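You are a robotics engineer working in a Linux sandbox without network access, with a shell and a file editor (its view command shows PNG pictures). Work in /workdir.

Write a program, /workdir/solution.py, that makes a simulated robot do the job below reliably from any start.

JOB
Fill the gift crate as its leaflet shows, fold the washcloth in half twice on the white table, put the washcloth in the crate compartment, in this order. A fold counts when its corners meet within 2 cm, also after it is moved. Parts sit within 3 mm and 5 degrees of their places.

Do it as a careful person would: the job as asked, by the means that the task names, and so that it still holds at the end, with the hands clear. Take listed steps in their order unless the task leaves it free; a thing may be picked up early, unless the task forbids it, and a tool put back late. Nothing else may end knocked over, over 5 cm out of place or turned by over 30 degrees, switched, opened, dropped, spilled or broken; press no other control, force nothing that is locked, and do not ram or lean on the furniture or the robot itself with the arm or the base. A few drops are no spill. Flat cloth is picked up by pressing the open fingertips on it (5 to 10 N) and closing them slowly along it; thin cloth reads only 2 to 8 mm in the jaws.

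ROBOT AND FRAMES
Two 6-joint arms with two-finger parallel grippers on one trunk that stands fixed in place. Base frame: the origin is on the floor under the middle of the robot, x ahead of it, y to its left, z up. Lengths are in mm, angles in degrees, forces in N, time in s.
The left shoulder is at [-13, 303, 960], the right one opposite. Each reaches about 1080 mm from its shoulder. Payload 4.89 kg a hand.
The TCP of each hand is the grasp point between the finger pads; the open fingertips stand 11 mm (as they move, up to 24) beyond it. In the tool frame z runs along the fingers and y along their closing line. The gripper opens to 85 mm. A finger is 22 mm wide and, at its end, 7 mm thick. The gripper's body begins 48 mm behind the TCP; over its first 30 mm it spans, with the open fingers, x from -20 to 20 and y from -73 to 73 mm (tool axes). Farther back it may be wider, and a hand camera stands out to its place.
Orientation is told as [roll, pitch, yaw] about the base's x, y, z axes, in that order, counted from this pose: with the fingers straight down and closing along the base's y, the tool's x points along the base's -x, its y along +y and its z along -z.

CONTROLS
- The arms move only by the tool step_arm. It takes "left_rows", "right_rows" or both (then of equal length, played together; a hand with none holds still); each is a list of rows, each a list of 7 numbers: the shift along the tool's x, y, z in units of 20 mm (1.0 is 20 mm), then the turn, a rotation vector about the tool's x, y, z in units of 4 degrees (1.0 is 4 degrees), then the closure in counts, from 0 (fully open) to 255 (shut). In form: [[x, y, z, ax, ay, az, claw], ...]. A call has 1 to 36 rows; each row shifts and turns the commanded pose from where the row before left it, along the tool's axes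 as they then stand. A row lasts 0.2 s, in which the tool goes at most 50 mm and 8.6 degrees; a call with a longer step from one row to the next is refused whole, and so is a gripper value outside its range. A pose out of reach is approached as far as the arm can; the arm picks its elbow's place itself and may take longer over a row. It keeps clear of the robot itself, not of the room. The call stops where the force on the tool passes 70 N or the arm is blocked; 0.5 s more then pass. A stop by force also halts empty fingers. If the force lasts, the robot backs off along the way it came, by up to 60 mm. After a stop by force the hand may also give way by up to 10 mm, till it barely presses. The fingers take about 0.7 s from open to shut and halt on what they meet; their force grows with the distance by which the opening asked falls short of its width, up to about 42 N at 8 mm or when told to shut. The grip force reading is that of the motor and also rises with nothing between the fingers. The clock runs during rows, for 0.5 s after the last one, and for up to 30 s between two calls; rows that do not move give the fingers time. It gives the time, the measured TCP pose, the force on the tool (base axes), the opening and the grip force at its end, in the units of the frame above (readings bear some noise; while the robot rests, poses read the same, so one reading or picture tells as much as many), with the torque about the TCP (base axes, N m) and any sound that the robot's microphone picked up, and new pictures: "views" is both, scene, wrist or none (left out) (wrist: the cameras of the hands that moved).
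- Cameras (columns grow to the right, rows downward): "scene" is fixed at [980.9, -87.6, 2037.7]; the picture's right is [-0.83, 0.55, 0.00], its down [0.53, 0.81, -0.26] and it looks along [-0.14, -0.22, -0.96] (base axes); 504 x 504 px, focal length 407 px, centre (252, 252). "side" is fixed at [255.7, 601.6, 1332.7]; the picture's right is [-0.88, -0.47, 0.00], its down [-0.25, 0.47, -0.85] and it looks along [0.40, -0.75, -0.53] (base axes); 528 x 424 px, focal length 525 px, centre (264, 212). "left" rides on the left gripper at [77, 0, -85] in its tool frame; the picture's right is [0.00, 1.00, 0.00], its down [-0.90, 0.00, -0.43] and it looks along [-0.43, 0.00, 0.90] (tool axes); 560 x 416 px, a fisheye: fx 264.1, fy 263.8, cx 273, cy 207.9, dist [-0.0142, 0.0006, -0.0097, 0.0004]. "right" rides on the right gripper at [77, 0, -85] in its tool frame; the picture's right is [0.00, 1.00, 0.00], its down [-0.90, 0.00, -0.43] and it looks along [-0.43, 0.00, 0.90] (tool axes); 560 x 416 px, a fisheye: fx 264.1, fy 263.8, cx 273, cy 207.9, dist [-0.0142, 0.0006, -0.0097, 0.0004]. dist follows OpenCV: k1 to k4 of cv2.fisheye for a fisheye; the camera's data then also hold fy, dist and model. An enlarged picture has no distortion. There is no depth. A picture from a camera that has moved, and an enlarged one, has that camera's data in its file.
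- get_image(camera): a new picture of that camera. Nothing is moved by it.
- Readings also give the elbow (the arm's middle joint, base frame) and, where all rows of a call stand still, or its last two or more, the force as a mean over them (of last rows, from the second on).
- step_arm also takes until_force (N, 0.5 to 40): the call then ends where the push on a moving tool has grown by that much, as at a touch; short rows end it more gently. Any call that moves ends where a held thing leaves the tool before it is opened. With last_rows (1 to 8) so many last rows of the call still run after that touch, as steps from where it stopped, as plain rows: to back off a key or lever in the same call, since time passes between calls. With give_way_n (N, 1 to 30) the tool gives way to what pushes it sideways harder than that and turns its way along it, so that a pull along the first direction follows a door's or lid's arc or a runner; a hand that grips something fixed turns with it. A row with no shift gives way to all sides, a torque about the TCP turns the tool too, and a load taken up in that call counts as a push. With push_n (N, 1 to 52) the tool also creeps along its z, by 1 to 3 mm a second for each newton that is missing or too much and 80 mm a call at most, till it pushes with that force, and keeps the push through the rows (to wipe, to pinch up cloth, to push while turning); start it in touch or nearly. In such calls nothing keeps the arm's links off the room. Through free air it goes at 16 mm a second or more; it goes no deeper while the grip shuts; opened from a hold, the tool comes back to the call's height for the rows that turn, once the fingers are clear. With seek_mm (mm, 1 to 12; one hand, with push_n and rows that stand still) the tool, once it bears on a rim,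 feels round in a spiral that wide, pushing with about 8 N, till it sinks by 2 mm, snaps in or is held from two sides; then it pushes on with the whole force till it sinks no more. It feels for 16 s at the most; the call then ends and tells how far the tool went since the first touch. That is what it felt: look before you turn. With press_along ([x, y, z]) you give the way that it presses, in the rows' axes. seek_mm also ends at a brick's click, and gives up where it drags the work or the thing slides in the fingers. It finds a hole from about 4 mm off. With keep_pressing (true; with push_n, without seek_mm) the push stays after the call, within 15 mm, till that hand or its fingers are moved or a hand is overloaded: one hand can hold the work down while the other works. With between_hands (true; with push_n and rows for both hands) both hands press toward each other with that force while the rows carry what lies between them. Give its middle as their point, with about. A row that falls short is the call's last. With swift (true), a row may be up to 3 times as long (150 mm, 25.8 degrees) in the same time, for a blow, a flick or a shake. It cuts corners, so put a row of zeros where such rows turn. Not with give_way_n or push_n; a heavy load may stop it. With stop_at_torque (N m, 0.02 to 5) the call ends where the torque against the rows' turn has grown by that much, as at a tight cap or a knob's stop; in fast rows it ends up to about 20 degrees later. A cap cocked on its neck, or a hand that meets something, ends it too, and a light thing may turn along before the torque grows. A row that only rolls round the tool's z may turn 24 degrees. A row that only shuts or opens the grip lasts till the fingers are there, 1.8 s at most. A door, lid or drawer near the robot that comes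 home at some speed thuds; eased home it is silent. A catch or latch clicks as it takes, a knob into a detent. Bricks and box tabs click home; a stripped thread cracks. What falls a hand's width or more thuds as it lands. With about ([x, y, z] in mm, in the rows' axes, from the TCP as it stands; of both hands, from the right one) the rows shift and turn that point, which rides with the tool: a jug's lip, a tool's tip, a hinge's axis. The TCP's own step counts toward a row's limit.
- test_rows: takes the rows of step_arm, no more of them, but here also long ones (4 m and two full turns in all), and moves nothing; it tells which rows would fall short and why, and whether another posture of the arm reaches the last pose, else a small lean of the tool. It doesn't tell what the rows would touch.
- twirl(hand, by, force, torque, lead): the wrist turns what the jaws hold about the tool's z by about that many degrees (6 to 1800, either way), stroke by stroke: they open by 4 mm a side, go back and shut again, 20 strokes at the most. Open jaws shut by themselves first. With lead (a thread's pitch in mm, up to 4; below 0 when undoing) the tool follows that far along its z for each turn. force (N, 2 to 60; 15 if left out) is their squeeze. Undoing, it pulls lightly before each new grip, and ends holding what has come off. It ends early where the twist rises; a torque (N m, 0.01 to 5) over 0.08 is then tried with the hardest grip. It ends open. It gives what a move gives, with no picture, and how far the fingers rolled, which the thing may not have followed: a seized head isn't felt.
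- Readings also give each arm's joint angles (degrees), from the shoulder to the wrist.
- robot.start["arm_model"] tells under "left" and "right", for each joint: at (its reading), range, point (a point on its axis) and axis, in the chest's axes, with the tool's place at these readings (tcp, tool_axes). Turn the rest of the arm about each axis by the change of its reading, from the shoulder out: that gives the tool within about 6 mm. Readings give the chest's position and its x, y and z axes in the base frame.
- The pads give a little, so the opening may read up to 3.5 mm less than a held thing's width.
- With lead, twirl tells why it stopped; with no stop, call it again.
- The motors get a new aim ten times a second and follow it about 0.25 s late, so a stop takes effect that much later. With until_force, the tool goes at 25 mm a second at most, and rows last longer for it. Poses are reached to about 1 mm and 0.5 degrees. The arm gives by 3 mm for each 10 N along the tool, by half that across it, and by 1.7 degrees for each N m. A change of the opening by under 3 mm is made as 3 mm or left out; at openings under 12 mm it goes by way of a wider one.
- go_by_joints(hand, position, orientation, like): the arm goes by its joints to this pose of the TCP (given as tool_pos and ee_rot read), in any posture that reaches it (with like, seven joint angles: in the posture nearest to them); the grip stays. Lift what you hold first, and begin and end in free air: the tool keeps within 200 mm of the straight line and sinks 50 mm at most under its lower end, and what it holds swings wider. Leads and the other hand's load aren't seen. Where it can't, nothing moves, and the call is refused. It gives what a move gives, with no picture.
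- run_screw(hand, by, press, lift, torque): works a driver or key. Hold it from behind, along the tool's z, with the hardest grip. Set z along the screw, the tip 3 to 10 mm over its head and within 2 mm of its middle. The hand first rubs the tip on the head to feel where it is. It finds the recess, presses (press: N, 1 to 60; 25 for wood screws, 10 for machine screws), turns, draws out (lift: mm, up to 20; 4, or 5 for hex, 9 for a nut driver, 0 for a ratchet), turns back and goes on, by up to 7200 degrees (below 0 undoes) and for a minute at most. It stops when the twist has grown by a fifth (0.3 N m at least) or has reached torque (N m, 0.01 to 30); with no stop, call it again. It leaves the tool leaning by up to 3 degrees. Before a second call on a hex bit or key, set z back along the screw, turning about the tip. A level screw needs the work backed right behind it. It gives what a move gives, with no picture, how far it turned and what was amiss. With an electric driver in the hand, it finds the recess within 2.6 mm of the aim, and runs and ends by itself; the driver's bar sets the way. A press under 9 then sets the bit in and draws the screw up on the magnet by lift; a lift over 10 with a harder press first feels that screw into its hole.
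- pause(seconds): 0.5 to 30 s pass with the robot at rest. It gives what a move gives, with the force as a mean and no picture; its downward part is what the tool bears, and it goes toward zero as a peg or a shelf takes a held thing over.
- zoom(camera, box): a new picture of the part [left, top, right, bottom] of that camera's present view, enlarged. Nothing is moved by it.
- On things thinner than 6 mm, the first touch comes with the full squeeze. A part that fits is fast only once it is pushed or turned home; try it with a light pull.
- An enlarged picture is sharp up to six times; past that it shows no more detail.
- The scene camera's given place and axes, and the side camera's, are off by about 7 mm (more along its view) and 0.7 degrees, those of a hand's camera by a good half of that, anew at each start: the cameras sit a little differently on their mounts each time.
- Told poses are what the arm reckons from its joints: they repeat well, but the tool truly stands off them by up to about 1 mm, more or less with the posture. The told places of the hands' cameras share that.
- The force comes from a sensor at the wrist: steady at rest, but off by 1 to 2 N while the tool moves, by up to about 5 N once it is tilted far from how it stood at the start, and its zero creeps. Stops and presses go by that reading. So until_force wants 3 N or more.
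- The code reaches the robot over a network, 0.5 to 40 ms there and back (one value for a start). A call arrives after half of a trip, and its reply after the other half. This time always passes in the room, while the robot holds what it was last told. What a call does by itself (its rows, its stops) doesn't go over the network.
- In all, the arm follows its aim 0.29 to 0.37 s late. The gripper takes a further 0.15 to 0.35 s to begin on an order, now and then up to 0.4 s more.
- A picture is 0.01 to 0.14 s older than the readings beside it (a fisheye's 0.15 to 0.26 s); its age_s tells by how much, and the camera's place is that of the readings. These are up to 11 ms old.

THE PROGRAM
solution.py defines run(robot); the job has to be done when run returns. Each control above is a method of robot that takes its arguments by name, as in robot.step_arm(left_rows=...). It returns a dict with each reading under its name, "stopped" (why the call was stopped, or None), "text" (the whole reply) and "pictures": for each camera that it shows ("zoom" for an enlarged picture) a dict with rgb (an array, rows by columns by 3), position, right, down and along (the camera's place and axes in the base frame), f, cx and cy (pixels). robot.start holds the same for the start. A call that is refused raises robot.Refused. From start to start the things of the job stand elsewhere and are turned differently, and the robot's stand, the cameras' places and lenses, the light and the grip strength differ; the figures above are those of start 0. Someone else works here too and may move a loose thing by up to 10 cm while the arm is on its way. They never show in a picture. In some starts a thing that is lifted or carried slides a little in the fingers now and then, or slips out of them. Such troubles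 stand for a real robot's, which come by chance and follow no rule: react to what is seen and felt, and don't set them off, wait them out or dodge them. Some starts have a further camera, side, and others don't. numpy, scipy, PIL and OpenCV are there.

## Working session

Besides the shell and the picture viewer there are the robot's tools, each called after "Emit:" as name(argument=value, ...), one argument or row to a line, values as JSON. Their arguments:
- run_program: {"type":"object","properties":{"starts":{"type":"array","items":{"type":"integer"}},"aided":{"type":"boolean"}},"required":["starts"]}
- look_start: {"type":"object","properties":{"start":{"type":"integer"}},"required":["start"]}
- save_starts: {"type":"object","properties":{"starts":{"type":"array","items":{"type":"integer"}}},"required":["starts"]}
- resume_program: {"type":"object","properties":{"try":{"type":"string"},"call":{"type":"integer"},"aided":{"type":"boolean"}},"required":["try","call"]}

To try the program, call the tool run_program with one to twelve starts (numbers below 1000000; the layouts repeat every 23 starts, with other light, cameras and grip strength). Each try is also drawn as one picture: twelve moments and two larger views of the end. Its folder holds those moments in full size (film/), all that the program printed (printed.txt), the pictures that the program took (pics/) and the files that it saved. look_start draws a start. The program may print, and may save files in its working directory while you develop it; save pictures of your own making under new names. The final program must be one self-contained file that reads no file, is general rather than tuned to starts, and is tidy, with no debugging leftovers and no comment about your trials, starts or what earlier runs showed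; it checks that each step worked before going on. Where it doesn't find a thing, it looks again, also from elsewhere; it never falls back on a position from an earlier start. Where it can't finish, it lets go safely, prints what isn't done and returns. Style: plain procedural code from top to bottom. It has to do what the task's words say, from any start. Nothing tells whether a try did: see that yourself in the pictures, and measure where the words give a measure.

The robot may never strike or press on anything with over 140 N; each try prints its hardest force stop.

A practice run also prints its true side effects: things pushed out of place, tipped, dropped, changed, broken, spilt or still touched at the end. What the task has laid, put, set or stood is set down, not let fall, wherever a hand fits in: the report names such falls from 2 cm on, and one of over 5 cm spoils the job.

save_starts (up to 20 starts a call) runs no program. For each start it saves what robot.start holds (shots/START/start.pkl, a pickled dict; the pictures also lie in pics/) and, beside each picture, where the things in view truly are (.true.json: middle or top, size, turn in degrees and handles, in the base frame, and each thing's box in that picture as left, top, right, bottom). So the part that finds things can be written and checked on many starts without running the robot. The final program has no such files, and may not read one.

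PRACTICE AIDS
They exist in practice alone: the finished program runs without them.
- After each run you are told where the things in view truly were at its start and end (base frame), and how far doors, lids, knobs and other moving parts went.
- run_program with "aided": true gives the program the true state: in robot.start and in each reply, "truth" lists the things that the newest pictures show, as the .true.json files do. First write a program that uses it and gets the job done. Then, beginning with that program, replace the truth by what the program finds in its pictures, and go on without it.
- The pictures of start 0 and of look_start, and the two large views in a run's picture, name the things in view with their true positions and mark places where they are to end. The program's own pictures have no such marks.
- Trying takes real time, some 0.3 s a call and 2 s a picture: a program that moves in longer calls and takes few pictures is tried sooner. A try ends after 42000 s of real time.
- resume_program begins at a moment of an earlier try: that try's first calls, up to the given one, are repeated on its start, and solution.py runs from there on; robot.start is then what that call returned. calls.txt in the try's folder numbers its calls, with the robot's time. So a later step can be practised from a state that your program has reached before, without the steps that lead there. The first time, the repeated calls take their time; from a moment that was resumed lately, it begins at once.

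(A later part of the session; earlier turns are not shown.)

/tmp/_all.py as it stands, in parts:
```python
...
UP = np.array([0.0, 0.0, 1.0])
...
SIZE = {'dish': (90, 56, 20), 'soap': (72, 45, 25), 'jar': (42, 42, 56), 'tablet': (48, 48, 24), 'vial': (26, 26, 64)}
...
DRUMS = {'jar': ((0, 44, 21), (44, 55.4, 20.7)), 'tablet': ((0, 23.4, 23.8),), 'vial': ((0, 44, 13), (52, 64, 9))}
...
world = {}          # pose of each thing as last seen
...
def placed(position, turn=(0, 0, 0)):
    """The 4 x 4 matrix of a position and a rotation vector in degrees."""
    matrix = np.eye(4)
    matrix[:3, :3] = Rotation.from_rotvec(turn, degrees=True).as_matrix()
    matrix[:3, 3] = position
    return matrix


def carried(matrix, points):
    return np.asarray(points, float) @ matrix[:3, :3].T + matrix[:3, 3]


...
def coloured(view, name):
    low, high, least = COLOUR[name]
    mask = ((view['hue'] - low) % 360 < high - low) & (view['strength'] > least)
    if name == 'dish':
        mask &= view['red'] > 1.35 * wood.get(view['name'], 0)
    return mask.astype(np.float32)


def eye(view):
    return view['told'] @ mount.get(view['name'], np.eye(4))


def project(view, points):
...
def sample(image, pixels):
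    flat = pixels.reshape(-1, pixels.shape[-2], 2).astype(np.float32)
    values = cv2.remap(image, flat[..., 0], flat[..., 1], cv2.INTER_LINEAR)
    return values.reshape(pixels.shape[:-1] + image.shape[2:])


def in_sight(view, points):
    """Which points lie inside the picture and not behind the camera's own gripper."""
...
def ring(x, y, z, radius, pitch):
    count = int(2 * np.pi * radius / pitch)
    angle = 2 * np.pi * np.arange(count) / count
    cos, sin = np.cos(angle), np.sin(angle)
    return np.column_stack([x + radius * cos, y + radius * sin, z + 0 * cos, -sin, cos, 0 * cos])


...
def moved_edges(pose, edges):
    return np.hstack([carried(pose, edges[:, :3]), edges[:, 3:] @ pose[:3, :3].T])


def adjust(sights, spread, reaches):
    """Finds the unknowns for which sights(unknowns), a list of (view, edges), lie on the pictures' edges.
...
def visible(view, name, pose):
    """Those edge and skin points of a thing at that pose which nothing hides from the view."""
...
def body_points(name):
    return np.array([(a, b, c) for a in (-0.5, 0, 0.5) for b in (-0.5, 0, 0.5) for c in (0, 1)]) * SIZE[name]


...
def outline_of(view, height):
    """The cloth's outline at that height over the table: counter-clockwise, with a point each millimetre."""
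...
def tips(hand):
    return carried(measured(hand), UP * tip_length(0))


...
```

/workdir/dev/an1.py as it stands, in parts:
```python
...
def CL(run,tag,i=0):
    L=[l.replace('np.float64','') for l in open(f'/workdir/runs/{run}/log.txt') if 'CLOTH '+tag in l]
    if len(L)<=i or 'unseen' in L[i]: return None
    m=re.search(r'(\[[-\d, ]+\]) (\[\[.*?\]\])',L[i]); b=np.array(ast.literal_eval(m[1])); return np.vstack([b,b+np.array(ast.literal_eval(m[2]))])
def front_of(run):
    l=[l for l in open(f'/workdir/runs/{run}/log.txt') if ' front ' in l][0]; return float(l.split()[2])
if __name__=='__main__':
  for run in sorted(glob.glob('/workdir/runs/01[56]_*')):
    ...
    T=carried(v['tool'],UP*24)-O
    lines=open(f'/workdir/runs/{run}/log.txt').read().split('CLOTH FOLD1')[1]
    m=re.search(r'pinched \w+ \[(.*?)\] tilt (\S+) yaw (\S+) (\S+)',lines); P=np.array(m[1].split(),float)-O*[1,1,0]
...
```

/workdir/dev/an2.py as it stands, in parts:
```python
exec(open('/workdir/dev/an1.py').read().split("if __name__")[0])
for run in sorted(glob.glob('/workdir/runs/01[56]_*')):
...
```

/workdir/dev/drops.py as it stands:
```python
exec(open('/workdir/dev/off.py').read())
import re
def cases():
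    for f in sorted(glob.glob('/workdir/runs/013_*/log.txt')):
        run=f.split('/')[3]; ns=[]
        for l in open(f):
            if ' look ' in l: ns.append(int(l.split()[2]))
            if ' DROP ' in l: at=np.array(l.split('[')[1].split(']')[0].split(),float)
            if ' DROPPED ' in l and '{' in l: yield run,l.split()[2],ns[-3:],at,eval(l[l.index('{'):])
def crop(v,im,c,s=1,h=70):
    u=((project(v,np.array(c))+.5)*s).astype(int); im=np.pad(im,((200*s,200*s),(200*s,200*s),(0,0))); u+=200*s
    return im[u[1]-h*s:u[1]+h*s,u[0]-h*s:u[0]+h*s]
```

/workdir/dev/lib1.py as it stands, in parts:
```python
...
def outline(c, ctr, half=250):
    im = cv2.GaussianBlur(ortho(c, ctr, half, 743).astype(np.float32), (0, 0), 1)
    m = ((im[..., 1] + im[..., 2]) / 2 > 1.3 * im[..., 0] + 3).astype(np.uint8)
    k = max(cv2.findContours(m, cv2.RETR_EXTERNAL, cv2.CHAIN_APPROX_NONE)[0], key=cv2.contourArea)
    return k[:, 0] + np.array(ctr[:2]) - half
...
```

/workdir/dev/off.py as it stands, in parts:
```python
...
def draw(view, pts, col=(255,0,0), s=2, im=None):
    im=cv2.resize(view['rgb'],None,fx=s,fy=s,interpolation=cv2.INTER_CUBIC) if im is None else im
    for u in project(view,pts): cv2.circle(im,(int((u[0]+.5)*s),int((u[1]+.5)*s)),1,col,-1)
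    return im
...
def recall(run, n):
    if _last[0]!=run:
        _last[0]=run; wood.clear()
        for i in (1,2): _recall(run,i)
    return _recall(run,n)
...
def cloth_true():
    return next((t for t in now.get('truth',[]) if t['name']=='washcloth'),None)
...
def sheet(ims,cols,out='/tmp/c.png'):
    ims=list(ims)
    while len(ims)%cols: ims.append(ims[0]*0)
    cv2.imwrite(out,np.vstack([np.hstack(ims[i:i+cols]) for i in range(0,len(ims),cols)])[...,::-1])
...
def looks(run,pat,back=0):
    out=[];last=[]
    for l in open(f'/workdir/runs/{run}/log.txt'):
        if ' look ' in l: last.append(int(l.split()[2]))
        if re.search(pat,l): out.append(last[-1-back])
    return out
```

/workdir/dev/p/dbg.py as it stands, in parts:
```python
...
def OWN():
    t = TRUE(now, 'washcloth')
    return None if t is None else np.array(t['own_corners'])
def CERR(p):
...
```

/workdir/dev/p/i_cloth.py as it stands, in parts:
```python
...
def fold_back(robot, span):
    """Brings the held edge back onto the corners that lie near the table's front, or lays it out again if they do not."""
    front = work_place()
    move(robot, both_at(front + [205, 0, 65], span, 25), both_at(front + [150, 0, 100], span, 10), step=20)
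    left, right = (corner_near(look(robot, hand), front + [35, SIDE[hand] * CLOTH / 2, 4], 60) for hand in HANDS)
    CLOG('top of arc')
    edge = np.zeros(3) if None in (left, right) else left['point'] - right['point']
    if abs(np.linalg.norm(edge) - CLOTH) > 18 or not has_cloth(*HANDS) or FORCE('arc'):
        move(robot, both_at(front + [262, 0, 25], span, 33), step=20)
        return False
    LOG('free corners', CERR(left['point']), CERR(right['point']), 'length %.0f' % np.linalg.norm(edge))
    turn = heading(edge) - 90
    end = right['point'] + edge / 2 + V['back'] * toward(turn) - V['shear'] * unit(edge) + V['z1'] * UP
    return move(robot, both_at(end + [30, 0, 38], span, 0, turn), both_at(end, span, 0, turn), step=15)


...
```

```bash
cd /workdir/dev; cat > /tmp/t.py <<'E'
exec(open('/workdir/dev/an1.py').read().split("if __name__")[0])
for run in sorted(glob.glob('/workdir/runs/01[67]_*')):
    run=os.path.basename(run)
    L=open(f'/workdir/runs/{run}/log.txt').read().replace('np.float64','').split('\n')
    idx=[i for i,l in enumerate(L) if 'free corners' in l]
    if not idx: continue
    i=idx[-1]
    n=[int(l.split()[2]) for l in L[:i] if ' look ' in l][-1]
    v=recall(run,n); t=cloth_true(); o=np.array(t['own_corners'])
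    out=[]
    for h in ('right','left'):
        T=tips(h); k=np.linalg.norm(o-T,axis=1).argmin(); out.append((o[k]-T).round().astype(int).tolist())
    nxt=next(l for l in L[i:] if 'CLOTH SHAPE' in l or 'CLOTH FOLD1' in l)
    m=re.search(r'(\[[-\d, ]+\]) (\[\[.*?\]\])',nxt); c=np.array(ast.literal_eval(m[2]))
    V=eval(L[0].split(' V ')[1]) if ' V ' in L[0] else {}
    pin=[re.search(r'pinched (\w+) .* tilt (\S+) yaw (\S+) (\S+)',l).groups() for l in L[:i] if 'pinched' in l][-2:]
    print(run[2:].replace('_start','-').ljust(5),V.get('back'),V.get('z1'),'flap',out,'R',c[0].tolist(),'L',(c[1]-c[2]).tolist(),[p[3] for p in pin], L[i].split('free corners')[1][:52])
E
python3 /tmp/t.py
```

```text
6-23  29 12 flap [[-1, -17, -1], [-1, 12, 0]] R [12, -8, 9] L [-1, -12, 7] ['4.9', '4.3']  c0 [-0.8 -2.9 -1. ] c1 [-1.2  0.1 -1. ] length 273
6-25  29 12 flap [[-1, -15, 2], [-1, 17, -2]] R [6, -4, 8] L [0, -6, 8] ['5.2', '4.9']  c0 [-0.9 -0.7 -2. ] c1 [-1.3  0.5 -1. ] length 277
6-27  29 12 flap [[0, -17, 1], [0, 14, 1]] R [7, -5, 8] L [1, -5, 5] ['4.5', '4.8']  c0 [-2.  -2.8 -4. ] c1 [-2.7  0.4 -1. ] length 272
6-28  29 12 flap [[-1, -17, 2], [-1, 11, 0]] R [7, -5, 7] L [2, -8, 7] ['4.2', '4.6']  c0 [-1.2  0.3 -4. ] c1 [-1.   1.7 -1. ] length 275
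6-29  29 12 flap [[-2, -19, 8], [-1, 9, 0]] R [7, -8, 10] L [-1, -12, 7] ['4.8', '8.1']  c0 [ 0.  -0.9 -1. ] c1 [-2.1  0.4  0. ] length 276
6-30  29 12 flap [[-1, -14, -1], [-1, 13, 2]] R [11, -6, 9] L [3, -8, 7] ['8.8', '4.8']  c0 [ 1.4 -0.9 -1. ] c1 [ 0.3 -2.2  0. ] length 277
6-31  29 12 flap [[-1, -15, 1], [-1, 11, 1]] R [6, -6, 6] L [1, -9, 6] ['8.4', '4.8']  c0 [-0.5 -1.7 -1. ] c1 [-0.9  0.1 -2. ] length 274
6-32  29 12 flap [[-2, -17, 1], [-1, 12, 0]] R [10, -7, 6] L [-1, -9, 5] ['4.3', '4.3']  c0 [-0.  -1.8 -3. ] c1 [-4.   1.4 -2. ] length 272
6-33  29 12 flap [[-1, -17, 1], [0, 15, 2]] R [9, -9, 7] L [-1, -11, 6] ['4.8', '4.4']  c0 [-2.5 -4.8 -4. ] c1 [-1.  -0.4 -1. ] length 272
6-34  29 12 flap [[-3, -7, 0], [-1, 8, 0]] R [13, -4, 7] L [-4, -11, 5] ['12.5', '4.8']  c0 [-2.1  1.9  0. ] c1 [-1.1 -0.5 -1. ] length 278
7-46  26.5 15 flap [[-1, -16, 0], [-1, 15, 1]] R [1, -3, 6] L [-4, -5, 4] ['4.8', '4.8']  c3 [ 0.8 -1.   1. ] c2 [-0.2  1.   1. ] length 273
7-47  26.5 19 flap [[-1, -13, 7], [0, 11, 0]] R [15, -3, 3] L [-1, -9, 6] ['3.2', '4.4']  c2 [0.4 1.7 1. ] c1 [-1.   1.3 -2. ] length 278
7-49  24 19 flap [[-1, -15, 1], [0, 21, -3]] R [4, -10, 7] L [-10, -14, 4] ['4.5', '4.0']  c0 [-1.4 -3.3 -2. ] c1 [-2.   0.5  0. ] length 273
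7-50  26.5 15 flap [[-1, -16, 0], [-2, 12, 1]] R [7, -10, 8] L [-2, -11, 5] ['4.4', '4.0']  c0 [-1.3 -2.  -4. ] c1 [-2.2 -0.5 -1. ] length 276
7-51  26.5 19 flap [[-1, -17, 2], [-1, 7, 0]] R [7, -11, 7] L [-9, -14, 2] ['4.3', '4.3']  c0 [-3.4 -0.  -4. ] c1 [-1.8 -0.1 -1. ] length 276
7-52  24 15 flap [[-2, -15, 5], [-1, 13, 3]] R [2, -9, 6] L [-12, -11, 1] ['4.5', '4.5']  c3 [-0.9 -0.4  1. ] c2 [-0.5  0.5  0. ] length 275
7-53  24 19 flap [[-1, -15, -1], [-1, 14, 2]] R [-15, 2, -1] L [-12, -11, 1] ['4.4', '4.4']  c0 [-1.3 -2.5 -1. ] c1 [-1.  -0.9  0. ] length 275
7-55  26.5 19 flap [[-1, -17, 2], [0, 13, 1]] R [5, -9, 8] L [-9, -11, 4] ['5.3', '4.3']  c0 [-1.1 -3.1 -2. ] c1 [-2.7  0.9 -1. ] length 273
7-56  24 15 flap [[-2, -16, 1], [-1, 12, 0]] R [8, -11, 8] L [-11, -14, 2] ['4.1', '4.1']  c0 [-1.5 -2.9 -4. ] c1 [ 0.1 -0.6  0. ] length 274
7-57  24 19 flap [[-4, -7, 0], [-1, 13, 1]] R [9, -11, 16] L [-12, -19, 3] ['12.4', '4.4']  c0 [-1.  -1.4  0. ] c1 [-2. -1. -2.] length 276
```

```bash
cd /workdir/dev; cat > /tmp/t2.py <<'E'
exec(open('/workdir/dev/an1.py').read().split("if __name__")[0])
for run in sorted(glob.glob('/workdir/runs/017_*')):
    run=os.path.basename(run)
    ns=looks(run,'CLOTH PUSHED')
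    for n in ns[1:2]:
        v=recall(run,n); t=cloth_true()
        if t is None: continue
        o=np.array(t['own_corners']); front=world['crate'][0,3]+front_of(run)
        ol=outline_of(v,12); y=ol[:,1].mean()-12
        near=ol[abs(ol[:,1]-y)<20]
        print(run,'overhang %.0f'%(front-near[:,0].min()),'corners',(front-o[:,0]).round(), 'cam',(eye(v)[:3,3]-[front,y,740]).round())
E
python3 /tmp/t2.py
```

```text
017_start46 overhang 27 corners [25. 21. 16. 21.] cam [-47.  16. 210.]
017_start47 overhang 21 corners [ 6. 18. 12. 13.] cam [-45.  20. 215.]
017_start49 overhang 23 corners [10. 14. 16. 17.] cam [-53.  21. 220.]
017_start50 overhang 33 corners [31. 26. 29. 33.] cam [-47.  10. 215.]
017_start51 overhang 25 corners [15. 22. 24. 23.] cam [-50.  20. 214.]
017_start52 overhang 22 corners [17. 18. 15.  6.] cam [-45.  13. 207.]
017_start53 overhang 12 corners [ -7. -10.   6.   2.] cam [-40.  29. 209.]
017_start55 overhang 30 corners [21. 22. 25. 28.] cam [-46.  16. 209.]
017_start56 overhang 27 corners [16. 23. 26. 26.] cam [-37.  22. 205.]
017_start57 overhang 31 corners [12. 29. 22. 24.] cam [-49.  17. 210.]
```

```bash
cd /workdir/dev; grep -l "left the" ../runs/01[0-7]*/log.txt | while read f; do echo "== $f"; grep -n -B1 -A0 "left the" $f | grep "left the" | sed 's/np.float64//g' | cut -c1-170 | head -3; done; cat x3.py
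```

```text
== ../runs/011_start3/log.txt
26:29.4 move [('r', [836.2, -340.2, 816.7, -89.9, 0.0, 0.0], [-41.7, 100.3, 0.6, 12.0, 0.1, -0.3], [-0.1, -0.7, -0.1], [0.07, -0.02, 0.0], 48.0)] stopped in row 13 (right
== ../runs/011_start9/log.txt
142:175.8 grip 72 [(72.1, 0.0, [0.4, 0.6, 0.7])] !!stopped in row 1 (right hand): the held thing left the tool; the commanded pose is now the measured one
== ../runs/012_start1/log.txt
67:72.2 move [('r', [834.0, -540.5, 818.6, -89.5, 0.0, 0.0], [-93.9, 111.6, 0.9, 4.3, -0.2, -0.5], [0.1, -0.3, 0.2], [0.05, 0.04, -0.02], 36.7)] stopped in row 5 (right h
== ../runs/012_start3/log.txt
131:130.5 move [('r', [922.2, -326.0, 852.6, 0.2, 0.0, 0.0], [0.4, 0.6, 0.1, 0.2, 0.0, -0.2], [-0.5, 0.0, 0.0], [-0.01, -0.08, 0.01], 30.9)] stopped in row 12 (right hand
== ../runs/013_start24/log.txt
79:98.1 move [('r', [915.4, -528.5, 833.5, 0.1, 0.0, 30.0], [-33.3, -114.3, -0.6, -33.4, -0.2, -0.2], [-0.3, 0.2, 1.1], [-0.04, -0.01, 0.03], 31.2)] stopped in row 8 (rig
== ../runs/013_start26/log.txt
106:185.4 move [('r', [919.0, -390.0, 820.8, -77.2, 0.0, 30.0], [-120.3, -106.6, -0.2, -10.7, 0.2, 0.2], [-1.0, 0.0, 0.1], [0.04, -0.12, 0.08], 39.3)] stopped in row 5 (r
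258:389.5 move [('r', [777.1, -281.6, 817.0, 88.1, -0.3, -0.2], [27.6, -23.8, -0.3, 0.0, -0.1, -0.1], [0.3, -0.2, 0.2], [0.01, 0.05, -0.01], 47.2)] stopped in row 5 (righ
== ../runs/013_start30/log.txt
201:282.5 move [('r', [917.4, -504.8, 806.2, -42.9, 0.1, 0.0], [-0.4, -0.2, -0.2, 0.0, 0.0, -0.0], [0.5, -0.2, 0.5], [0.03, 0.11, 0.01], 39.7)] stopped in row 3 (right ha
== ../runs/013_start34/log.txt
55:73.0 move [('r', [835.1, -443.3, 812.4, 0.4, 0.0, 0.0], [-86.9, 76.5, 0.5, -4.0, -0.1, -0.2], [0.0, 0.1, -0.1], [-0.03, -0.01, 0.0], 63.6)] stopped in row 5 (right han
== ../runs/014_start9/log.txt
111:171.8 pinched left [674.7 221.1   3.8] tilt 0.0 yaw -91 20.0 stopped in row 8 (left hand): the held thing left the tool; the commanded pose is now the measured one
== ../runs/016_start24/log.txt
29:39.5 move [('r', [833.9, -542.3, 816.7, 90.0, 0.0, 0.0], [-0.6, -0.2, -0.1, -0.2, 0.2, -0.0], [-0.2, 0.2, 0.2], [-0.03, -0.03, 0.0], 47.2)] stopped in row 29 (right ha
== ../runs/016_start30/log.txt
47:59.8 move [('r', [836.3, -443.7, 798.7, -89.9, 0.0, 0.0], [-0.4, 0.3, 0.0, -0.3, 0.2, 0.1], [0.3, 0.0, 0.6], [0.0, 0.04, 0.03], 46.7)] stopped in row 4 (right hand): t
== ../runs/016_start34/log.txt
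45:50.3 move [('r', [835.6, -441.5, 816.7, -89.8, 0.0, 0.0], [-146.8, 185.1, 0.8, 138.4, -0.3, 0.0], [0.1, 0.5, 0.1], [-0.09, 0.03, 0.0], 47.2)] stopped in row 5 (right h
MODE = START() % 3
OFFSET = 1.8
def run(robot):
    now.update(robot.start); aim.update({h: pose_of(measured(h)) for h in HANDS}); jaws.update(left=85, right=85)
    go_over(robot, 'left', np.array([480, 220, 1080, 0, 0, 0.0]))
    rng = np.random.default_rng(START())
    try:
        survey(robot)
        for name in SIZE: put_part(robot, name)
    except RuntimeError as e:
        print('FAILED', e); LOG('FAILED', e)
    for name in list(seated)[::-1]:
        try: tool, spin, width, _ = approach(robot, name)
        except RuntimeError: continue
        held = np.linalg.inv(tool) @ world[name]
        if not take(robot, name, tool, width):
            grip(robot, ['right'], width + 7); continue
        del seated[name]
        start = here('right'); way = np.array([*(rng.uniform(0, 1) * 150 * toward(rng.uniform(120, 230))), 0, 0, 0])
        lifted, over = travel_rise(name, held, start, start + way)
        move(robot, {'right': lifted}, {'right': over}, step=22)
        spot_ = carried(measured('right') @ held, [0, 0, 0]) * (1 - UP) + UP * (TABLE + 25)
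        move(robot, {'right': over + [*(-30 * unit(way[:3])), 0, 0, 0]}, step=8, width=min(width + 8, 85))
        del world[name]
        LOG('DROP', name, spot_)
        for yaw, tilt in ((-42, 20), (0, 0), (42, 20)):
            track_crate(look_at(robot, 'right', spot_, yaw, 240, tilt))
        t = TRUE(now, _TN[name]); LOG('DROPPED', name, t)
        if t: world[name] = placed(np.array(t['centre']) - UP * SIZE[name][2] / 2, (0, 0, t['yaw']))
```

```bash
cd /workdir/dev; cat > /tmp/t.py <<'E'
exec(open('/workdir/dev/drops.py').read())
for run,name,ns,at,t in cases():
    recall(run,ns[-1]); c=carried(np.linalg.inv(world['crate']),t['centre']); a=carried(np.linalg.inv(world['crate']),at[:3])
    print(run[9:],name,ns,'at',a.round().astype(int).tolist(),'->',c.round().astype(int).tolist(),'tilt',t.get('tilt'))
print(t)
E
python3 /tmp/t.py
```

```text
23 vial [30, 31, 32] at [-141, -170, 25] -> [-134, -167, 32] tilt 0
23 tablet [34, 35, 36] at [31, -118, 25] -> [47, -133, 24] tilt 0
23 jar [38, 39, 40] at [-33, -119, 25] -> [-24, -107, 79] tilt 0
23 soap [42, 43, 44] at [-66, -56, 25] -> [-73, -50, 44] tilt 15
24 soap [46, 47, 48] at [-89, -62, 25] -> [-80, -61, 46] tilt 4
25 vial [26, 27, 28] at [-51, -129, 25] -> [-51, -159, 42] tilt 69
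25 tablet [30, 31, 32] at [16, -121, 25] -> [24, -124, 31] tilt 0
25 jar [34, 35, 36] at [46, -60, 25] -> [45, -60, 40] tilt 0
25 soap [38, 39, 40] at [-171, -138, 25] -> [-165, -137, 12] tilt 0
25 dish [42, 43, 44] at [-54, -64, 25] -> [-49, -67, 29] tilt 0
26 vial [28, 29, 30] at [-103, -111, 25] -> [-56, -160, 32] tilt 90
26 tablet [32, 33, 34] at [36, -136, 25] -> [46, -132, 24] tilt 0
26 jar [36, 37, 38] at [-74, -68, 25] -> [-173, -66, 28] tilt 180
26 soap [40, 41, 42] at [-113, -14, 25] -> [-135, -16, 22] tilt 90
26 dish [44, 45, 46] at [-77, -44, 25] -> [-39, -74, 22] tilt 0
27 vial [26, 27, 28] at [-135, -102, 25] -> [-164, -115, 13] tilt 90
27 tablet [30, 31, 32] at [30, -124, 25] -> [45, -132, 28] tilt 11
27 jar [34, 35, 36] at [-79, -121, 25] -> [-41, -152, 40] tilt 91
27 soap [38, 39, 40] at [-40, -74, 25] -> [-41, -74, 38] tilt 0
27 dish [42, 43, 44] at [-73, -103, 25] -> [-43, -82, 29] tilt 0
28 vial [28, 29, 30] at [-144, -207, 25] -> [-136, -205, 32] tilt 0
28 tablet [32, 33, 34] at [-18, -36, 25] -> [12, -63, 42] tilt 94
28 jar [36, 37, 38] at [39, -57, 25] -> [56, -53, 38] tilt 77
28 soap [40, 41, 42] at [-132, -143, 25] -> [-129, -142, 12] tilt 0
29 vial [28, 29, 30] at [-49, -147, 25] -> [-12, -153, 32] tilt 90
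29 tablet [33, 34, 35] at [-22, -94, 25] -> [-18, -93, 63] tilt 0
29 jar [37, 38, 39] at [37, -45, 25] -> [58, -92, 40] tilt 89
29 soap [41, 42, 43] at [-93, -59, 25] -> [-79, -59, 46] tilt 3
30 vial [26, 27, 28] at [-75, -138, 25] -> [-55, -139, 51] tilt 0
30 tablet [30, 31, 32] at [31, -133, 25] -> [45, -130, 24] tilt 0
30 jar [34, 35, 36] at [-52, -125, 25] -> [5, -117, 40] tilt 91
30 soap [38, 39, 40] at [-72, -37, 25] -> [-68, -37, 44] tilt 0
31 vial [26, 27, 28] at [-121, -40, 25] -> [-156, -51, 13] tilt 90
31 tablet [30, 31, 32] at [-55, -117, 25] -> [-40, -153, 37] tilt 155
31 jar [34, 35, 36] at [-12, 24, 25] -> [-9, 20, 34] tilt 0
31 soap [38, 39, 40] at [-44, -72, 25] -> [-39, -76, 38] tilt 0
31 dish [42, 43, 44] at [-171, -9, 25] -> [-164, -17, 23] tilt 18
32 vial [26, 27, 28] at [-65, -150, 25] -> [-7, -142, 32] tilt 90
32 tablet [30, 31, 32] at [-5, -109, 25] -> [20, -90, 42] tilt 94
32 jar [34, 35, 36] at [-21, -135, 25] -> [-16, -124, 64] tilt 13
33 vial [27, 28, 29] at [-106, -150, 25] -> [-48, -153, 31] tilt 96
33 tablet [31, 32, 33] at [-68, -58, 25] -> [-81, -61, 42] tilt 94
33 jar [35, 36, 37] at [-36, -27, 25] -> [-32, 40, 27] tilt 90
33 soap [39, 40, 41] at [-152, -72, 25] -> [-142, -73, 12] tilt 0
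34 vial [28, 29, 30] at [-39, -148, 25] -> [-17, -136, 51] tilt 0
34 tablet [32, 33, 34] at [9, -139, 25] -> [67, -135, 31] tilt 180
34 jar [36, 37, 38] at [-17, -92, 25] -> [36, -92, 40] tilt 90
34 soap [40, 41, 42] at [-145, -159, 25] -> [-143, -154, 12] tilt 0
34 dish [44, 45, 46] at [-95, -130, 25] -> [-81, -120, 39] tilt 24
{'name': 'bamboo soap dish', 'centre': [796.0, -489.0, 779.0], 'size': [90.0, 56.0, 20.0], 'yaw': -90.0, 'tilt': 24, 'foot_top_z': [759.0, 800.0]}
```

```bash
cd /workdir/dev; cat > /tmp/t.py <<'E'
exec(open('/workdir/dev/drops.py').read())
ims=[]
for run,name,ns,at,t in cases():
    if name not in ('jar','vial','dish'): continue
    v=recall(run,ns[0]); m=coloured(v,name)
    a=crop(v,v['rgb'],t['centre'],1,55); b=v['rgb'].copy(); b[m>0]=(255,0,255); b=crop(v,b,t['centre'],1,55)
    im=cv2.resize(np.hstack([a,b]),None,fx=1.5,fy=1.5); cv2.putText(im,run[9:]+name,(2,12),0,0.45,(255,0,0)); ims.append(im)
sheet(ims,5)
E
python3 /tmp/t.py
```

```text
(no output)
```

View /tmp/c.png

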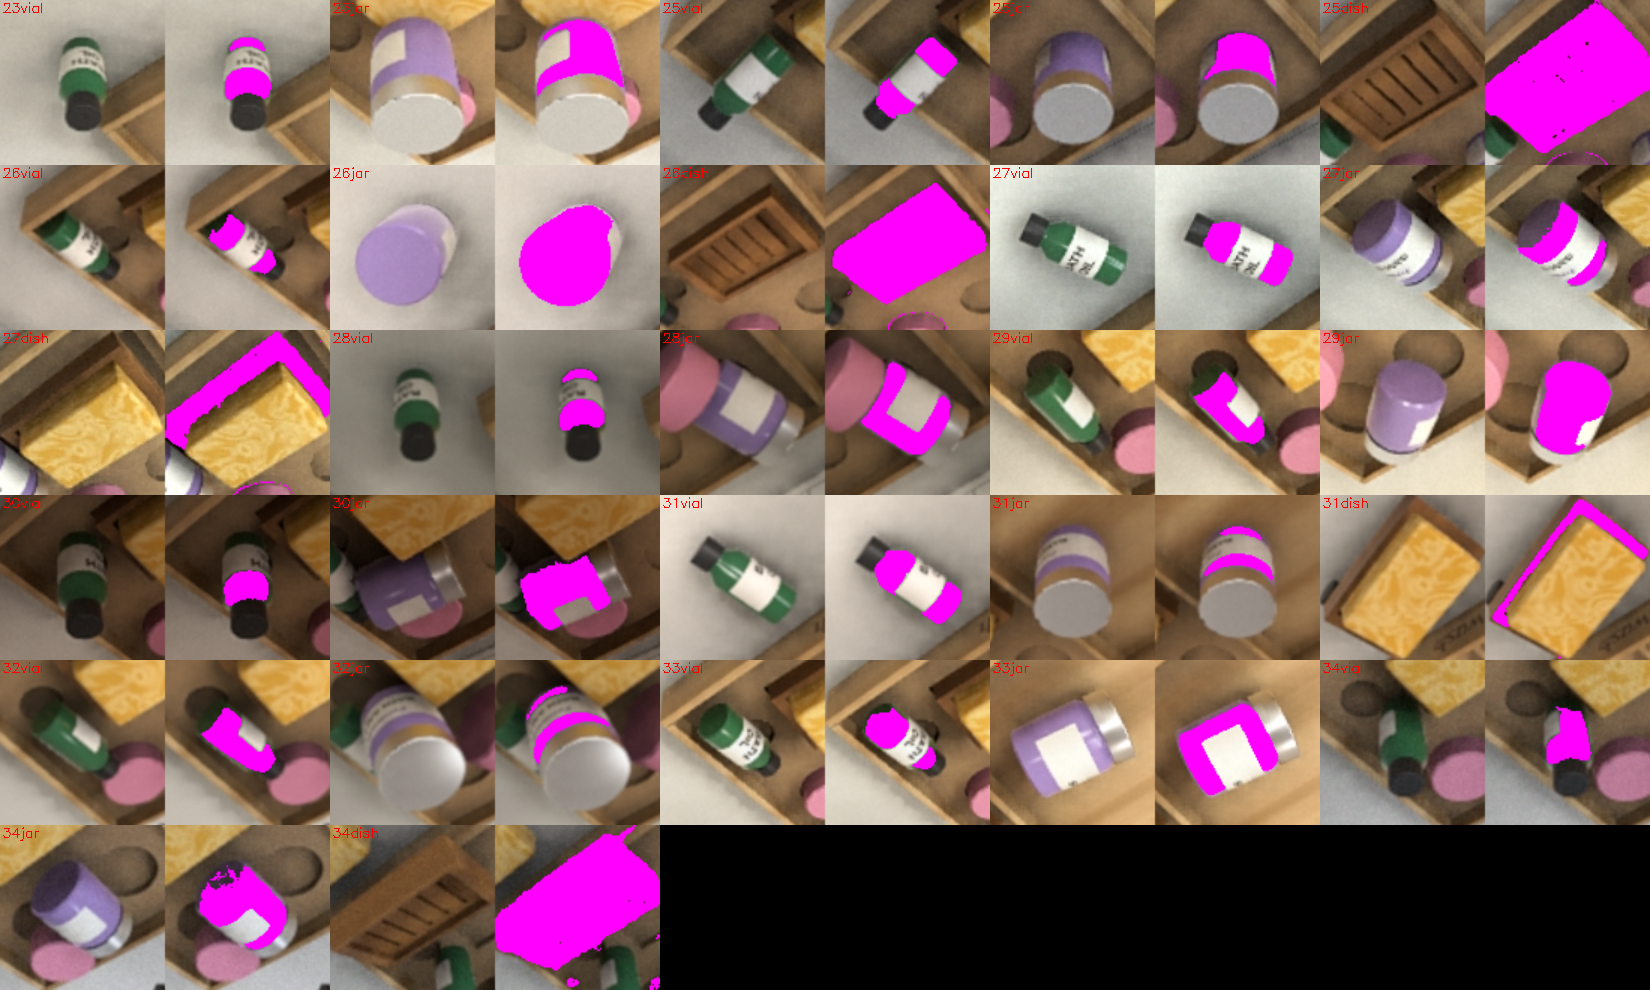

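```bash
cd /workdir/dev; nproc; cat > /tmp/loc.py <<'E'
def colour_centre(views, name):
    """The middle of the space that shows a part's colour in all the views, or None."""
    grid = world['crate'][:3, 3] + np.moveaxis(np.mgrid[-270:130:5, -330:560:5, 5:90:5], 0, -1)
    flat = grid.reshape(len(grid), -1, 3)
    shares = [np.where(in_sight(view, flat), sample(cv2.GaussianBlur(coloured(view, name), (0, 0), 2), project(view, flat)), 0.1) for view in views]
    share = np.prod(shares, axis=0).reshape(grid.shape[:3])
    density = gaussian_filter(share, min(SIZE[name]) / 10, mode='constant')
    peak = grid.reshape(-1, 3)[density.argmax()]
    near = (np.linalg.norm(grid - peak, axis=-1) < 0.65 * max(SIZE[name])) & (share > 0.1)
    return np.average(grid[near], axis=0, weights=share[near]) if near.sum() > 12 else None


def settle(views, name, pose, reaches):
    """Shifts and turns a part freely till its edges lie on those of the views. Gives its pose and how well it fits."""
    shapes = [(view, visible(view, name, pose)[0]) for view in views]
    shapes = [(view, edges[::1 + len(edges) // 100]) for view, edges in shapes if len(edges) > 20]
    if len(shapes) < 2:
        return pose, 0.0
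    middle = placed(UP * SIZE[name][2] / 2)

    def posed(values):
        return pose @ middle @ placed(values[:3], values[3:]) @ np.linalg.inv(middle)

    values, share = adjust(lambda values: [(view, moved_edges(posed(values), edges)) for view, edges in shapes], (5, 5, 5, 10, 10, 10), reaches)
    return posed(values), share


def overlap(view, name, pose):
    """How well the outline of a part's coloured body at that pose matches the patch of its colour."""
    x, y, z = SIZE[name]
    if name in DRUMS:
        body = np.vstack([ring(0, 0, height, x / 2, 5)[:, :3] for height in DRUMS[name][0][:2]])
        if name == 'vial': body = np.vstack([body, ring(0, 0, 52, 7, 4)[:, :3]])
    else:
        body = body_points(name)
    hull = cv2.convexHull(np.int32(project(view, carried(pose, body)).round()))
    inside = cv2.fillConvexPoly(np.zeros(view['hue'].shape, np.uint8), hull, 1)
    near = cv2.dilate(inside, np.ones((25, 25)))
    patch = cv2.morphologyEx(np.uint8(coloured(view, name)), cv2.MORPH_OPEN, np.ones((3, 3))) * near
    if patch.sum() < 10:
        return 0.0
    patch = cv2.fillConvexPoly(patch, cv2.convexHull(cv2.findNonZero(patch)), 1)
    return (patch & inside).sum() / (patch | inside).sum()


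def postures(name):
    if name in DRUMS:
        leans = (0, 40, 90) if name == 'tablet' else (0, 35, 70, 90, 180)
        return [(yaw, lean, 0) for lean in leans for yaw in range(0, 360, 20 if lean == 90 else 45 if lean % 180 else 360)]
    return [(yaw, *lean) for yaw in range(0, 180, 15) for lean in ((0, 0), (20, 0), (-20, 0), (0, 20), (0, -20), (0, 90), (0, -90))]


def locate(views, name):
    middle = colour_centre(views, name)
    if middle is None:
        return None, 0, None
    def rated(pose, reaches):
        pose, share = settle(views, name, pose, reaches)
        return pose, share + np.mean([overlap(view, name, pose) for view in views])
    trials = []
    for angles in postures(name):
        pose = placed(middle, Rotation.from_euler('ZYX', angles, degrees=True).as_rotvec(degrees=True)) @ placed(-UP * min(SIZE[name][2], 46) / 2)
        trials.append(rated(pose, (7, 5, 3)))
    trials.sort(key=lambda t: -t[1])
    trials = sorted([rated(pose, (4, 3, 2, 2)) for pose, _ in trials[:8]], key=lambda t: -t[1])
    return trials[0][0], trials[0][1], middle
E
cat > /tmp/t.py <<'E'
exec(open('/workdir/dev/drops.py').read())
from scipy.ndimage import gaussian_filter
exec(open('/tmp/loc.py').read())
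import time
cv2.setNumThreads(1)
def one(c):
    run,name,ns,at,t=c
    views=[recall(run,n) for n in ns]; t0=time.time()
    pose,q,mid=locate(views,name)
    if pose is None: return f'{run[9:]} {name} NONE',None
    c=carried(pose,UP*SIZE[name][2]/2); tilt=np.degrees(np.arccos(pose[2,2]))
    e=c-t['centre']; dt=tilt-t['tilt']
    if name in('tablet','soap'): dt=min(tilt,180-tilt)-min(t['tilt'],180-t['tilt'])
    bad=np.abs(e).max()>3 or abs(dt)>8
    v=views[0]; im=draw(v,carried(pose,visible(v,name,pose)[0][:,:3]),s=2); im=crop(v,im,t['centre'],2,55); cv2.putText(im,run[9:]+name,(2,12),0,0.45,(0,0,255))
    return f"{run[9:]} {name} q {q:.2f} err {e.round()} tilt {tilt:.0f}/{t['tilt']} mid {(mid-t['centre']).round()} {time.time()-t0:.0f}s"+' BAD'*int(bad),(im if bad else None)
from multiprocessing import Pool
with Pool(os.cpu_count()) as p: R=p.map(one,list(cases()),1)
for r,_ in R: print(r)
ims=[im for _,im in R if im is not None]
if ims: sheet(ims,6)
E
time OMP_NUM_THREADS=1 python3 /tmp/t.py
```

```text
2
23 vial q 1.50 err [-0.  0.  0.] tilt 1/0 mid [-7.  1.  7.] 1s
23 tablet q 1.86 err [-0.  0. -0.] tilt 2/0 mid [1. 1. 2.] 1s
23 jar q 0.68 err [-17.   1.  -7.] tilt 89/0 mid [-14.   4.  -4.] 1s BAD
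23 soap q 1.88 err [-1.  0.  1.] tilt 15/15 mid [ 4. -2. -7.] 2s
24 soap q 1.90 err [-1. -1. -0.] tilt 5/4 mid [ 4. -1. -9.] 2s
25 vial q 1.25 err [-0.  8. -1.] tilt 86/69 mid [-2.  2.  7.] 1s BAD
25 tablet q 1.89 err [ 0.  0. -0.] tilt 2/0 mid [ 2.  0. -1.] 1s
25 jar q 0.50 err [-9.  7. -8.] tilt 66/0 mid [-13.   9.  -8.] 1s BAD
25 soap q 1.90 err [ 1.  0. -0.] tilt 1/0 mid [-3.  2. 16.] 2s
25 dish q 1.87 err [-0.  0. -0.] tilt 0/0 mid [-0. -2.  5.] 2s
26 vial q 1.36 err [-4. -0. -0.] tilt 76/90 mid [-15.   1.   1.] 1s BAD
26 tablet q 1.87 err [-1.  0.  0.] tilt 2/0 mid [ 1. -0.  2.] 1s
26 jar q 1.57 err [-2.  1. -2.] tilt 176/180 mid [-2.  2. 13.] 1s
26 soap q 1.78 err [0. 1. 0.] tilt 90/90 mid [ 2.  3. 12.] 2s
26 dish q 1.93 err [-1. -0.  0.] tilt 0/0 mid [-5.  1. 10.] 2s
27 vial q 1.49 err [11.  4.  1.] tilt 84/90 mid [-0.  2.  7.] 1s BAD
27 tablet q 1.80 err [-1.  1.  0.] tilt 10/11 mid [-0.  2.  1.] 1s
27 jar q 1.63 err [ 1.  0. -1.] tilt 89/91 mid [-10.   2.   0.] 1s
27 soap q 1.88 err [-0.  1.  1.] tilt 4/0 mid [ 3.  3. -2.] 2s
27 dish q 1.12 err [124.  69.   3.] tilt 34/0 mid [137.  68.  -5.] 2s BAD
28 vial q 1.46 err [ 2.  1. -1.] tilt 1/0 mid [-2.  4.  3.] 1s
28 tablet q 1.70 err [ 2.  1. -0.] tilt 91/94 mid [ 8. -0. -6.] 1s
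28 jar q 1.22 err [11.  4.  3.] tilt 79/77 mid [ 4. -3.  8.] 1s BAD
28 soap q 1.88 err [2. 1. 0.] tilt 2/0 mid [-2.  2. 16.] 2s
29 vial q 1.41 err [-0.  0. -0.] tilt 88/90 mid [-8. -1.  2.] 1s
29 tablet q 1.79 err [-0. -0.  0.] tilt 2/0 mid [ 5. -1. -7.] 1s
29 jar q 1.64 err [ 0. -0.  1.] tilt 88/89 mid [-1.  5. -1.] 1s
29 soap q 1.94 err [-0. -1.  0.] tilt 5/3 mid [ 5. -1. -9.] 2s
30 vial q 0.86 err [-3. -2. 16.] tilt 6/0 mid [-5. -3.  7.] 1s BAD
30 tablet q 1.85 err [ 0. -2.  2.] tilt 1/0 mid [ 1. -2.  5.] 1s
30 jar q 1.63 err [ 1. -2.  1.] tilt 91/91 mid [-9. -8.  9.] 1s
30 soap q 1.89 err [ 1. -2.  2.] tilt 1/0 mid [ 6. -2. -6.] 2s
31 vial q 1.56 err [-0.  0. -0.] tilt 88/90 mid [4. 0. 5.] 1s
31 tablet q 1.86 err [0. 0. 1.] tilt 25/155 mid [ 5. -2. -6.] 1s
31 jar NONE
31 soap q 1.88 err [0. 0. 1.] tilt 2/0 mid [ 3.  3. -2.] 2s
31 dish q 0.78 err [ 98. 182.   5.] tilt 36/18 mid [ 94. 190.  -1.] 2s BAD
32 vial q 1.41 err [ 1. -3. -0.] tilt 93/90 mid [-7. -4.  1.] 1s
32 tablet q 1.75 err [ 0. -1.  0.] tilt 88/94 mid [ 5.  0. -3.] 1s
32 jar q 0.60 err [-15. -10.   8.] tilt 87/13 mid [-18.  -5.  10.] 1s BAD
33 vial q 1.22 err [-23.  -1.   0.] tilt 29/96 mid [-19.  -0.   1.] 1s BAD
33 tablet q 1.73 err [-1. -0.  2.] tilt 95/94 mid [ 5. -4. -6.] 1s
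33 jar q 1.54 err [ 0.  0. -1.] tilt 90/90 mid [-11.  -6.  12.] 1s
33 soap q 1.88 err [1. 0. 1.] tilt 0/0 mid [-2.  0. 14.] 2s
34 vial q 1.33 err [ 2. -0.  0.] tilt 3/0 mid [-5.  1.  3.] 1s
34 tablet q 1.86 err [0. 0. 1.] tilt 2/180 mid [ 4. -0. -2.] 1s
34 jar q 1.44 err [-12.  -1.   1.] tilt 90/90 mid [-11.   1.   0.] 1s BAD
34 soap q 1.86 err [ 1. -0.  1.] tilt 1/0 mid [-3.  1. 17.] 2s
34 dish q 1.73 err [ 1. -1. -0.] tilt 24/24 mid [ 2. -1. -4.] 2s
real	0m31.151s
user	1m0.213s
sys	0m0.486s
```

```bash
cd /workdir/dev; cat > /tmp/loc.py <<'E'
def colour_centre(views, name):
    """The middle of the space that shows a part's colour in all the views, or None."""
    grid = world['crate'][:3, 3] + np.moveaxis(np.mgrid[-270:130:5, -330:560:5, 5:90:5], 0, -1).reshape(80, -1, 3)
    shares = [sample(cv2.GaussianBlur(coloured(view, name), (0, 0), 8), project(view, grid)) * in_sight(view, grid) for view in views]
    share = np.sort(shares, axis=0)[-2:].prod(0) * (0.1 + np.min(shares, axis=0))
    near = (np.linalg.norm(grid - grid.reshape(-1, 3)[share.argmax()], axis=-1) < 50) & (share > 0.3 * share.max())
    return np.average(grid[near], axis=0, weights=share[near]) if share.max() > 0.001 else None


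def settle(views, name, pose, reaches):
    """Shifts and turns a part freely till its edges lie on those of the views. Gives its pose and how well it fits."""
    shapes = [(view, visible(view, name, pose)[0]) for view in views]
    shapes = [(view, edges[::1 + len(edges) // 100]) for view, edges in shapes if len(edges) > 20]
    if len(shapes) < 2:
        return pose, 0.0
    values, share = adjust(lambda values: [(view, moved_edges(nudged(name, pose, values), edges)) for view, edges in shapes], (5, 5, 5, 10, 10, 10), reaches)
    pose = nudged(name, pose, values)
    return pose, (share + W*np.mean([likeness(view, name, pose) for view, _ in shapes])) / (1+W)
W=1.5

def nudged(name, pose, change):
    middle = placed(UP * SIZE[name][2] / 2)
    return pose @ middle @ placed(change[:3], change[3:]) @ np.linalg.inv(middle)


def likeness(view, name, pose):
    """How well a part at that pose explains the patch of its colour, and how little else shows within its outline."""
    pieces = [np.vstack([ring(0, 0, z, drum[2], 4)[:, :3] for z in drum[:2]]) for drum in DRUMS.get(name, ())] or [body_points(name)]
    if name == 'vial':
        pieces[0] = np.vstack([pieces[0], ring(0, 0, 52, 7, 4)[:, :3]])
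    origin = carried(np.linalg.inv(pose), eye(view)[:3, 3])
    drawn = np.zeros(view['hue'].shape, np.uint8)
    for index in np.arange(len(pieces))[::1 if origin[2] > 46 else -1]:
        cv2.fillConvexPoly(drawn, cv2.convexHull(np.int32(project(view, carried(pose, pieces[index])).round())), int(index + 1))
    near = cv2.dilate(drawn, np.ones((31, 31))) > 0
    colour, drawn = coloured(view, name)[near], drawn[near]
    fitting = np.maximum(colour * (drawn == 1), (name in ('jar', 'vial')) * (view['strength'][near] < 0.12) * 0.7)
    return (colour * (drawn == 1)).sum() / (colour.sum() + 1) * fitting[drawn > 0].sum() / ((drawn > 0).sum() + 1)


def locate(views, name):
    middle = colour_centre(views, name)
    if middle is None:
        return None, 0, None
    chance = np.random.default_rng(0)
    postures = [(yaw, *lean) for yaw in range(0, 360, 30) for lean in ((0, 0), (90, 0), (0, 90), (180, 0))]
    trials = [(placed(middle, Rotation.from_euler('ZYX', each, degrees=True).as_rotvec(degrees=True)) @ placed(-UP * SIZE[name][2] / 2), 0) for each in postures]
    for keep in (16, 10, 6, 3):
        starts = [nudged(name, pose, chance.normal(0, (5, 5, 8, 12, 12, 6))) for pose, _ in trials for _ in range(2)]
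        starts += [nudged(name, pose, (0, 0, -12, 180, 0, 0)) for pose, quality in trials[:3] if quality]
        trials += [settle(views, name, pose, (6, 4, 2)) for pose in starts + [pose for pose,_ in trials]]
        trials = sorted(trials, key=lambda trial: -trial[1])[:keep]
    return (*settle(views, name, trials[0][0], (2,2)), middle)
E
sed -i "s/for r,_ in R: print(r)/for r,_ in R:\n    if 'BAD' in r or 'NONE' in r or 'jar' in r or 'vial' in r or 'dish' in r: print(r)/" /tmp/t.py
time OMP_NUM_THREADS=1 python3 /tmp/t.py
```

```text
23 vial q 0.75 err [-0.  0.  0.] tilt 1/0 mid [-2.  0. -1.] 5s
23 jar q 0.61 err [ 0.  1. -0.] tilt 179/0 mid [ -3.   6. -18.] 5s BAD
25 vial q 0.72 err [ 1. -0. -1.] tilt 70/69 mid [-2. -1.  5.] 5s
25 jar q 0.67 err [ 1. -0. -0.] tilt 0/0 mid [ -9.   8. -16.] 5s
25 dish q 0.95 err [-0.  0. -0.] tilt 0/0 mid [-1. -7.  5.] 5s
26 vial q 0.59 err [-4. -0. -0.] tilt 76/90 mid [-21.   0.  -1.] 4s BAD
26 jar q 0.84 err [-3.  1. -2.] tilt 176/180 mid [-2.  1. 12.] 5s
26 dish q 0.95 err [-1. -0.  0.] tilt 0/0 mid [-4.  2.  8.] 5s
27 vial q 0.76 err [-1.  0. -1.] tilt 89/90 mid [-2.  1.  5.] 4s
27 jar q 0.72 err [ 1.  0. -1.] tilt 89/91 mid [-13.   0.  -3.] 5s
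27 dish q 0.37 err [-16. -23.   5.] tilt 101/0 mid [-22. -21.  -2.] 5s BAD
28 vial q 0.75 err [ 2.  1. -1.] tilt 1/0 mid [-1.  3.  2.] 5s
28 jar q 0.61 err [11.  4.  3.] tilt 79/77 mid [ 5. -4.  6.] 5s BAD
29 vial q 0.65 err [-0. -0.  1.] tilt 94/90 mid [-8. -2.  1.] 5s
29 jar q 0.79 err [ 0. -1.  0.] tilt 88/89 mid [-0.  4. -2.] 5s
30 vial q 0.67 err [ 1. -2.  2.] tilt 1/0 mid [-2. -3.  3.] 5s
30 jar q 0.75 err [ 1. -2.  2.] tilt 91/91 mid [-6. -9.  4.] 5s
31 vial q 0.73 err [-0.  0. -0.] tilt 87/90 mid [ 2. -1.  3.] 5s
31 jar q 0.66 err [ 0. -0.  1.] tilt 0/0 mid [ -7.   5. -12.] 5s
31 dish q 0.35 err [107. 183.   2.] tilt 140/18 mid [ 94. 185.   5.] 5s BAD
32 vial q 0.64 err [-1. -3.  0.] tilt 90/90 mid [-7. -4.  0.] 5s
32 jar q 0.70 err [-0. -2. -0.] tilt 13/13 mid [ -9.  -9. -10.] 5s
33 vial q 0.71 err [ -9.  -0. -21.] tilt 148/96 mid [-21.  -0.   1.] 4s BAD
33 jar q 0.70 err [ 0.  0. -1.] tilt 89/90 mid [-10.  -8.   8.] 5s
34 vial q 0.65 err [ 0. -1.  0.] tilt 1/0 mid [-0.  1. -3.] 5s
34 jar q 0.67 err [ 2. -1.  1.] tilt 96/90 mid [-11.   1.  -3.] 5s
34 dish q 0.72 err [  4.  -0. -15.] tilt 46/24 mid [ 3.  1. -6.] 5s BAD
real	2m0.951s
user	3m55.160s
sys	0m0.590s
```

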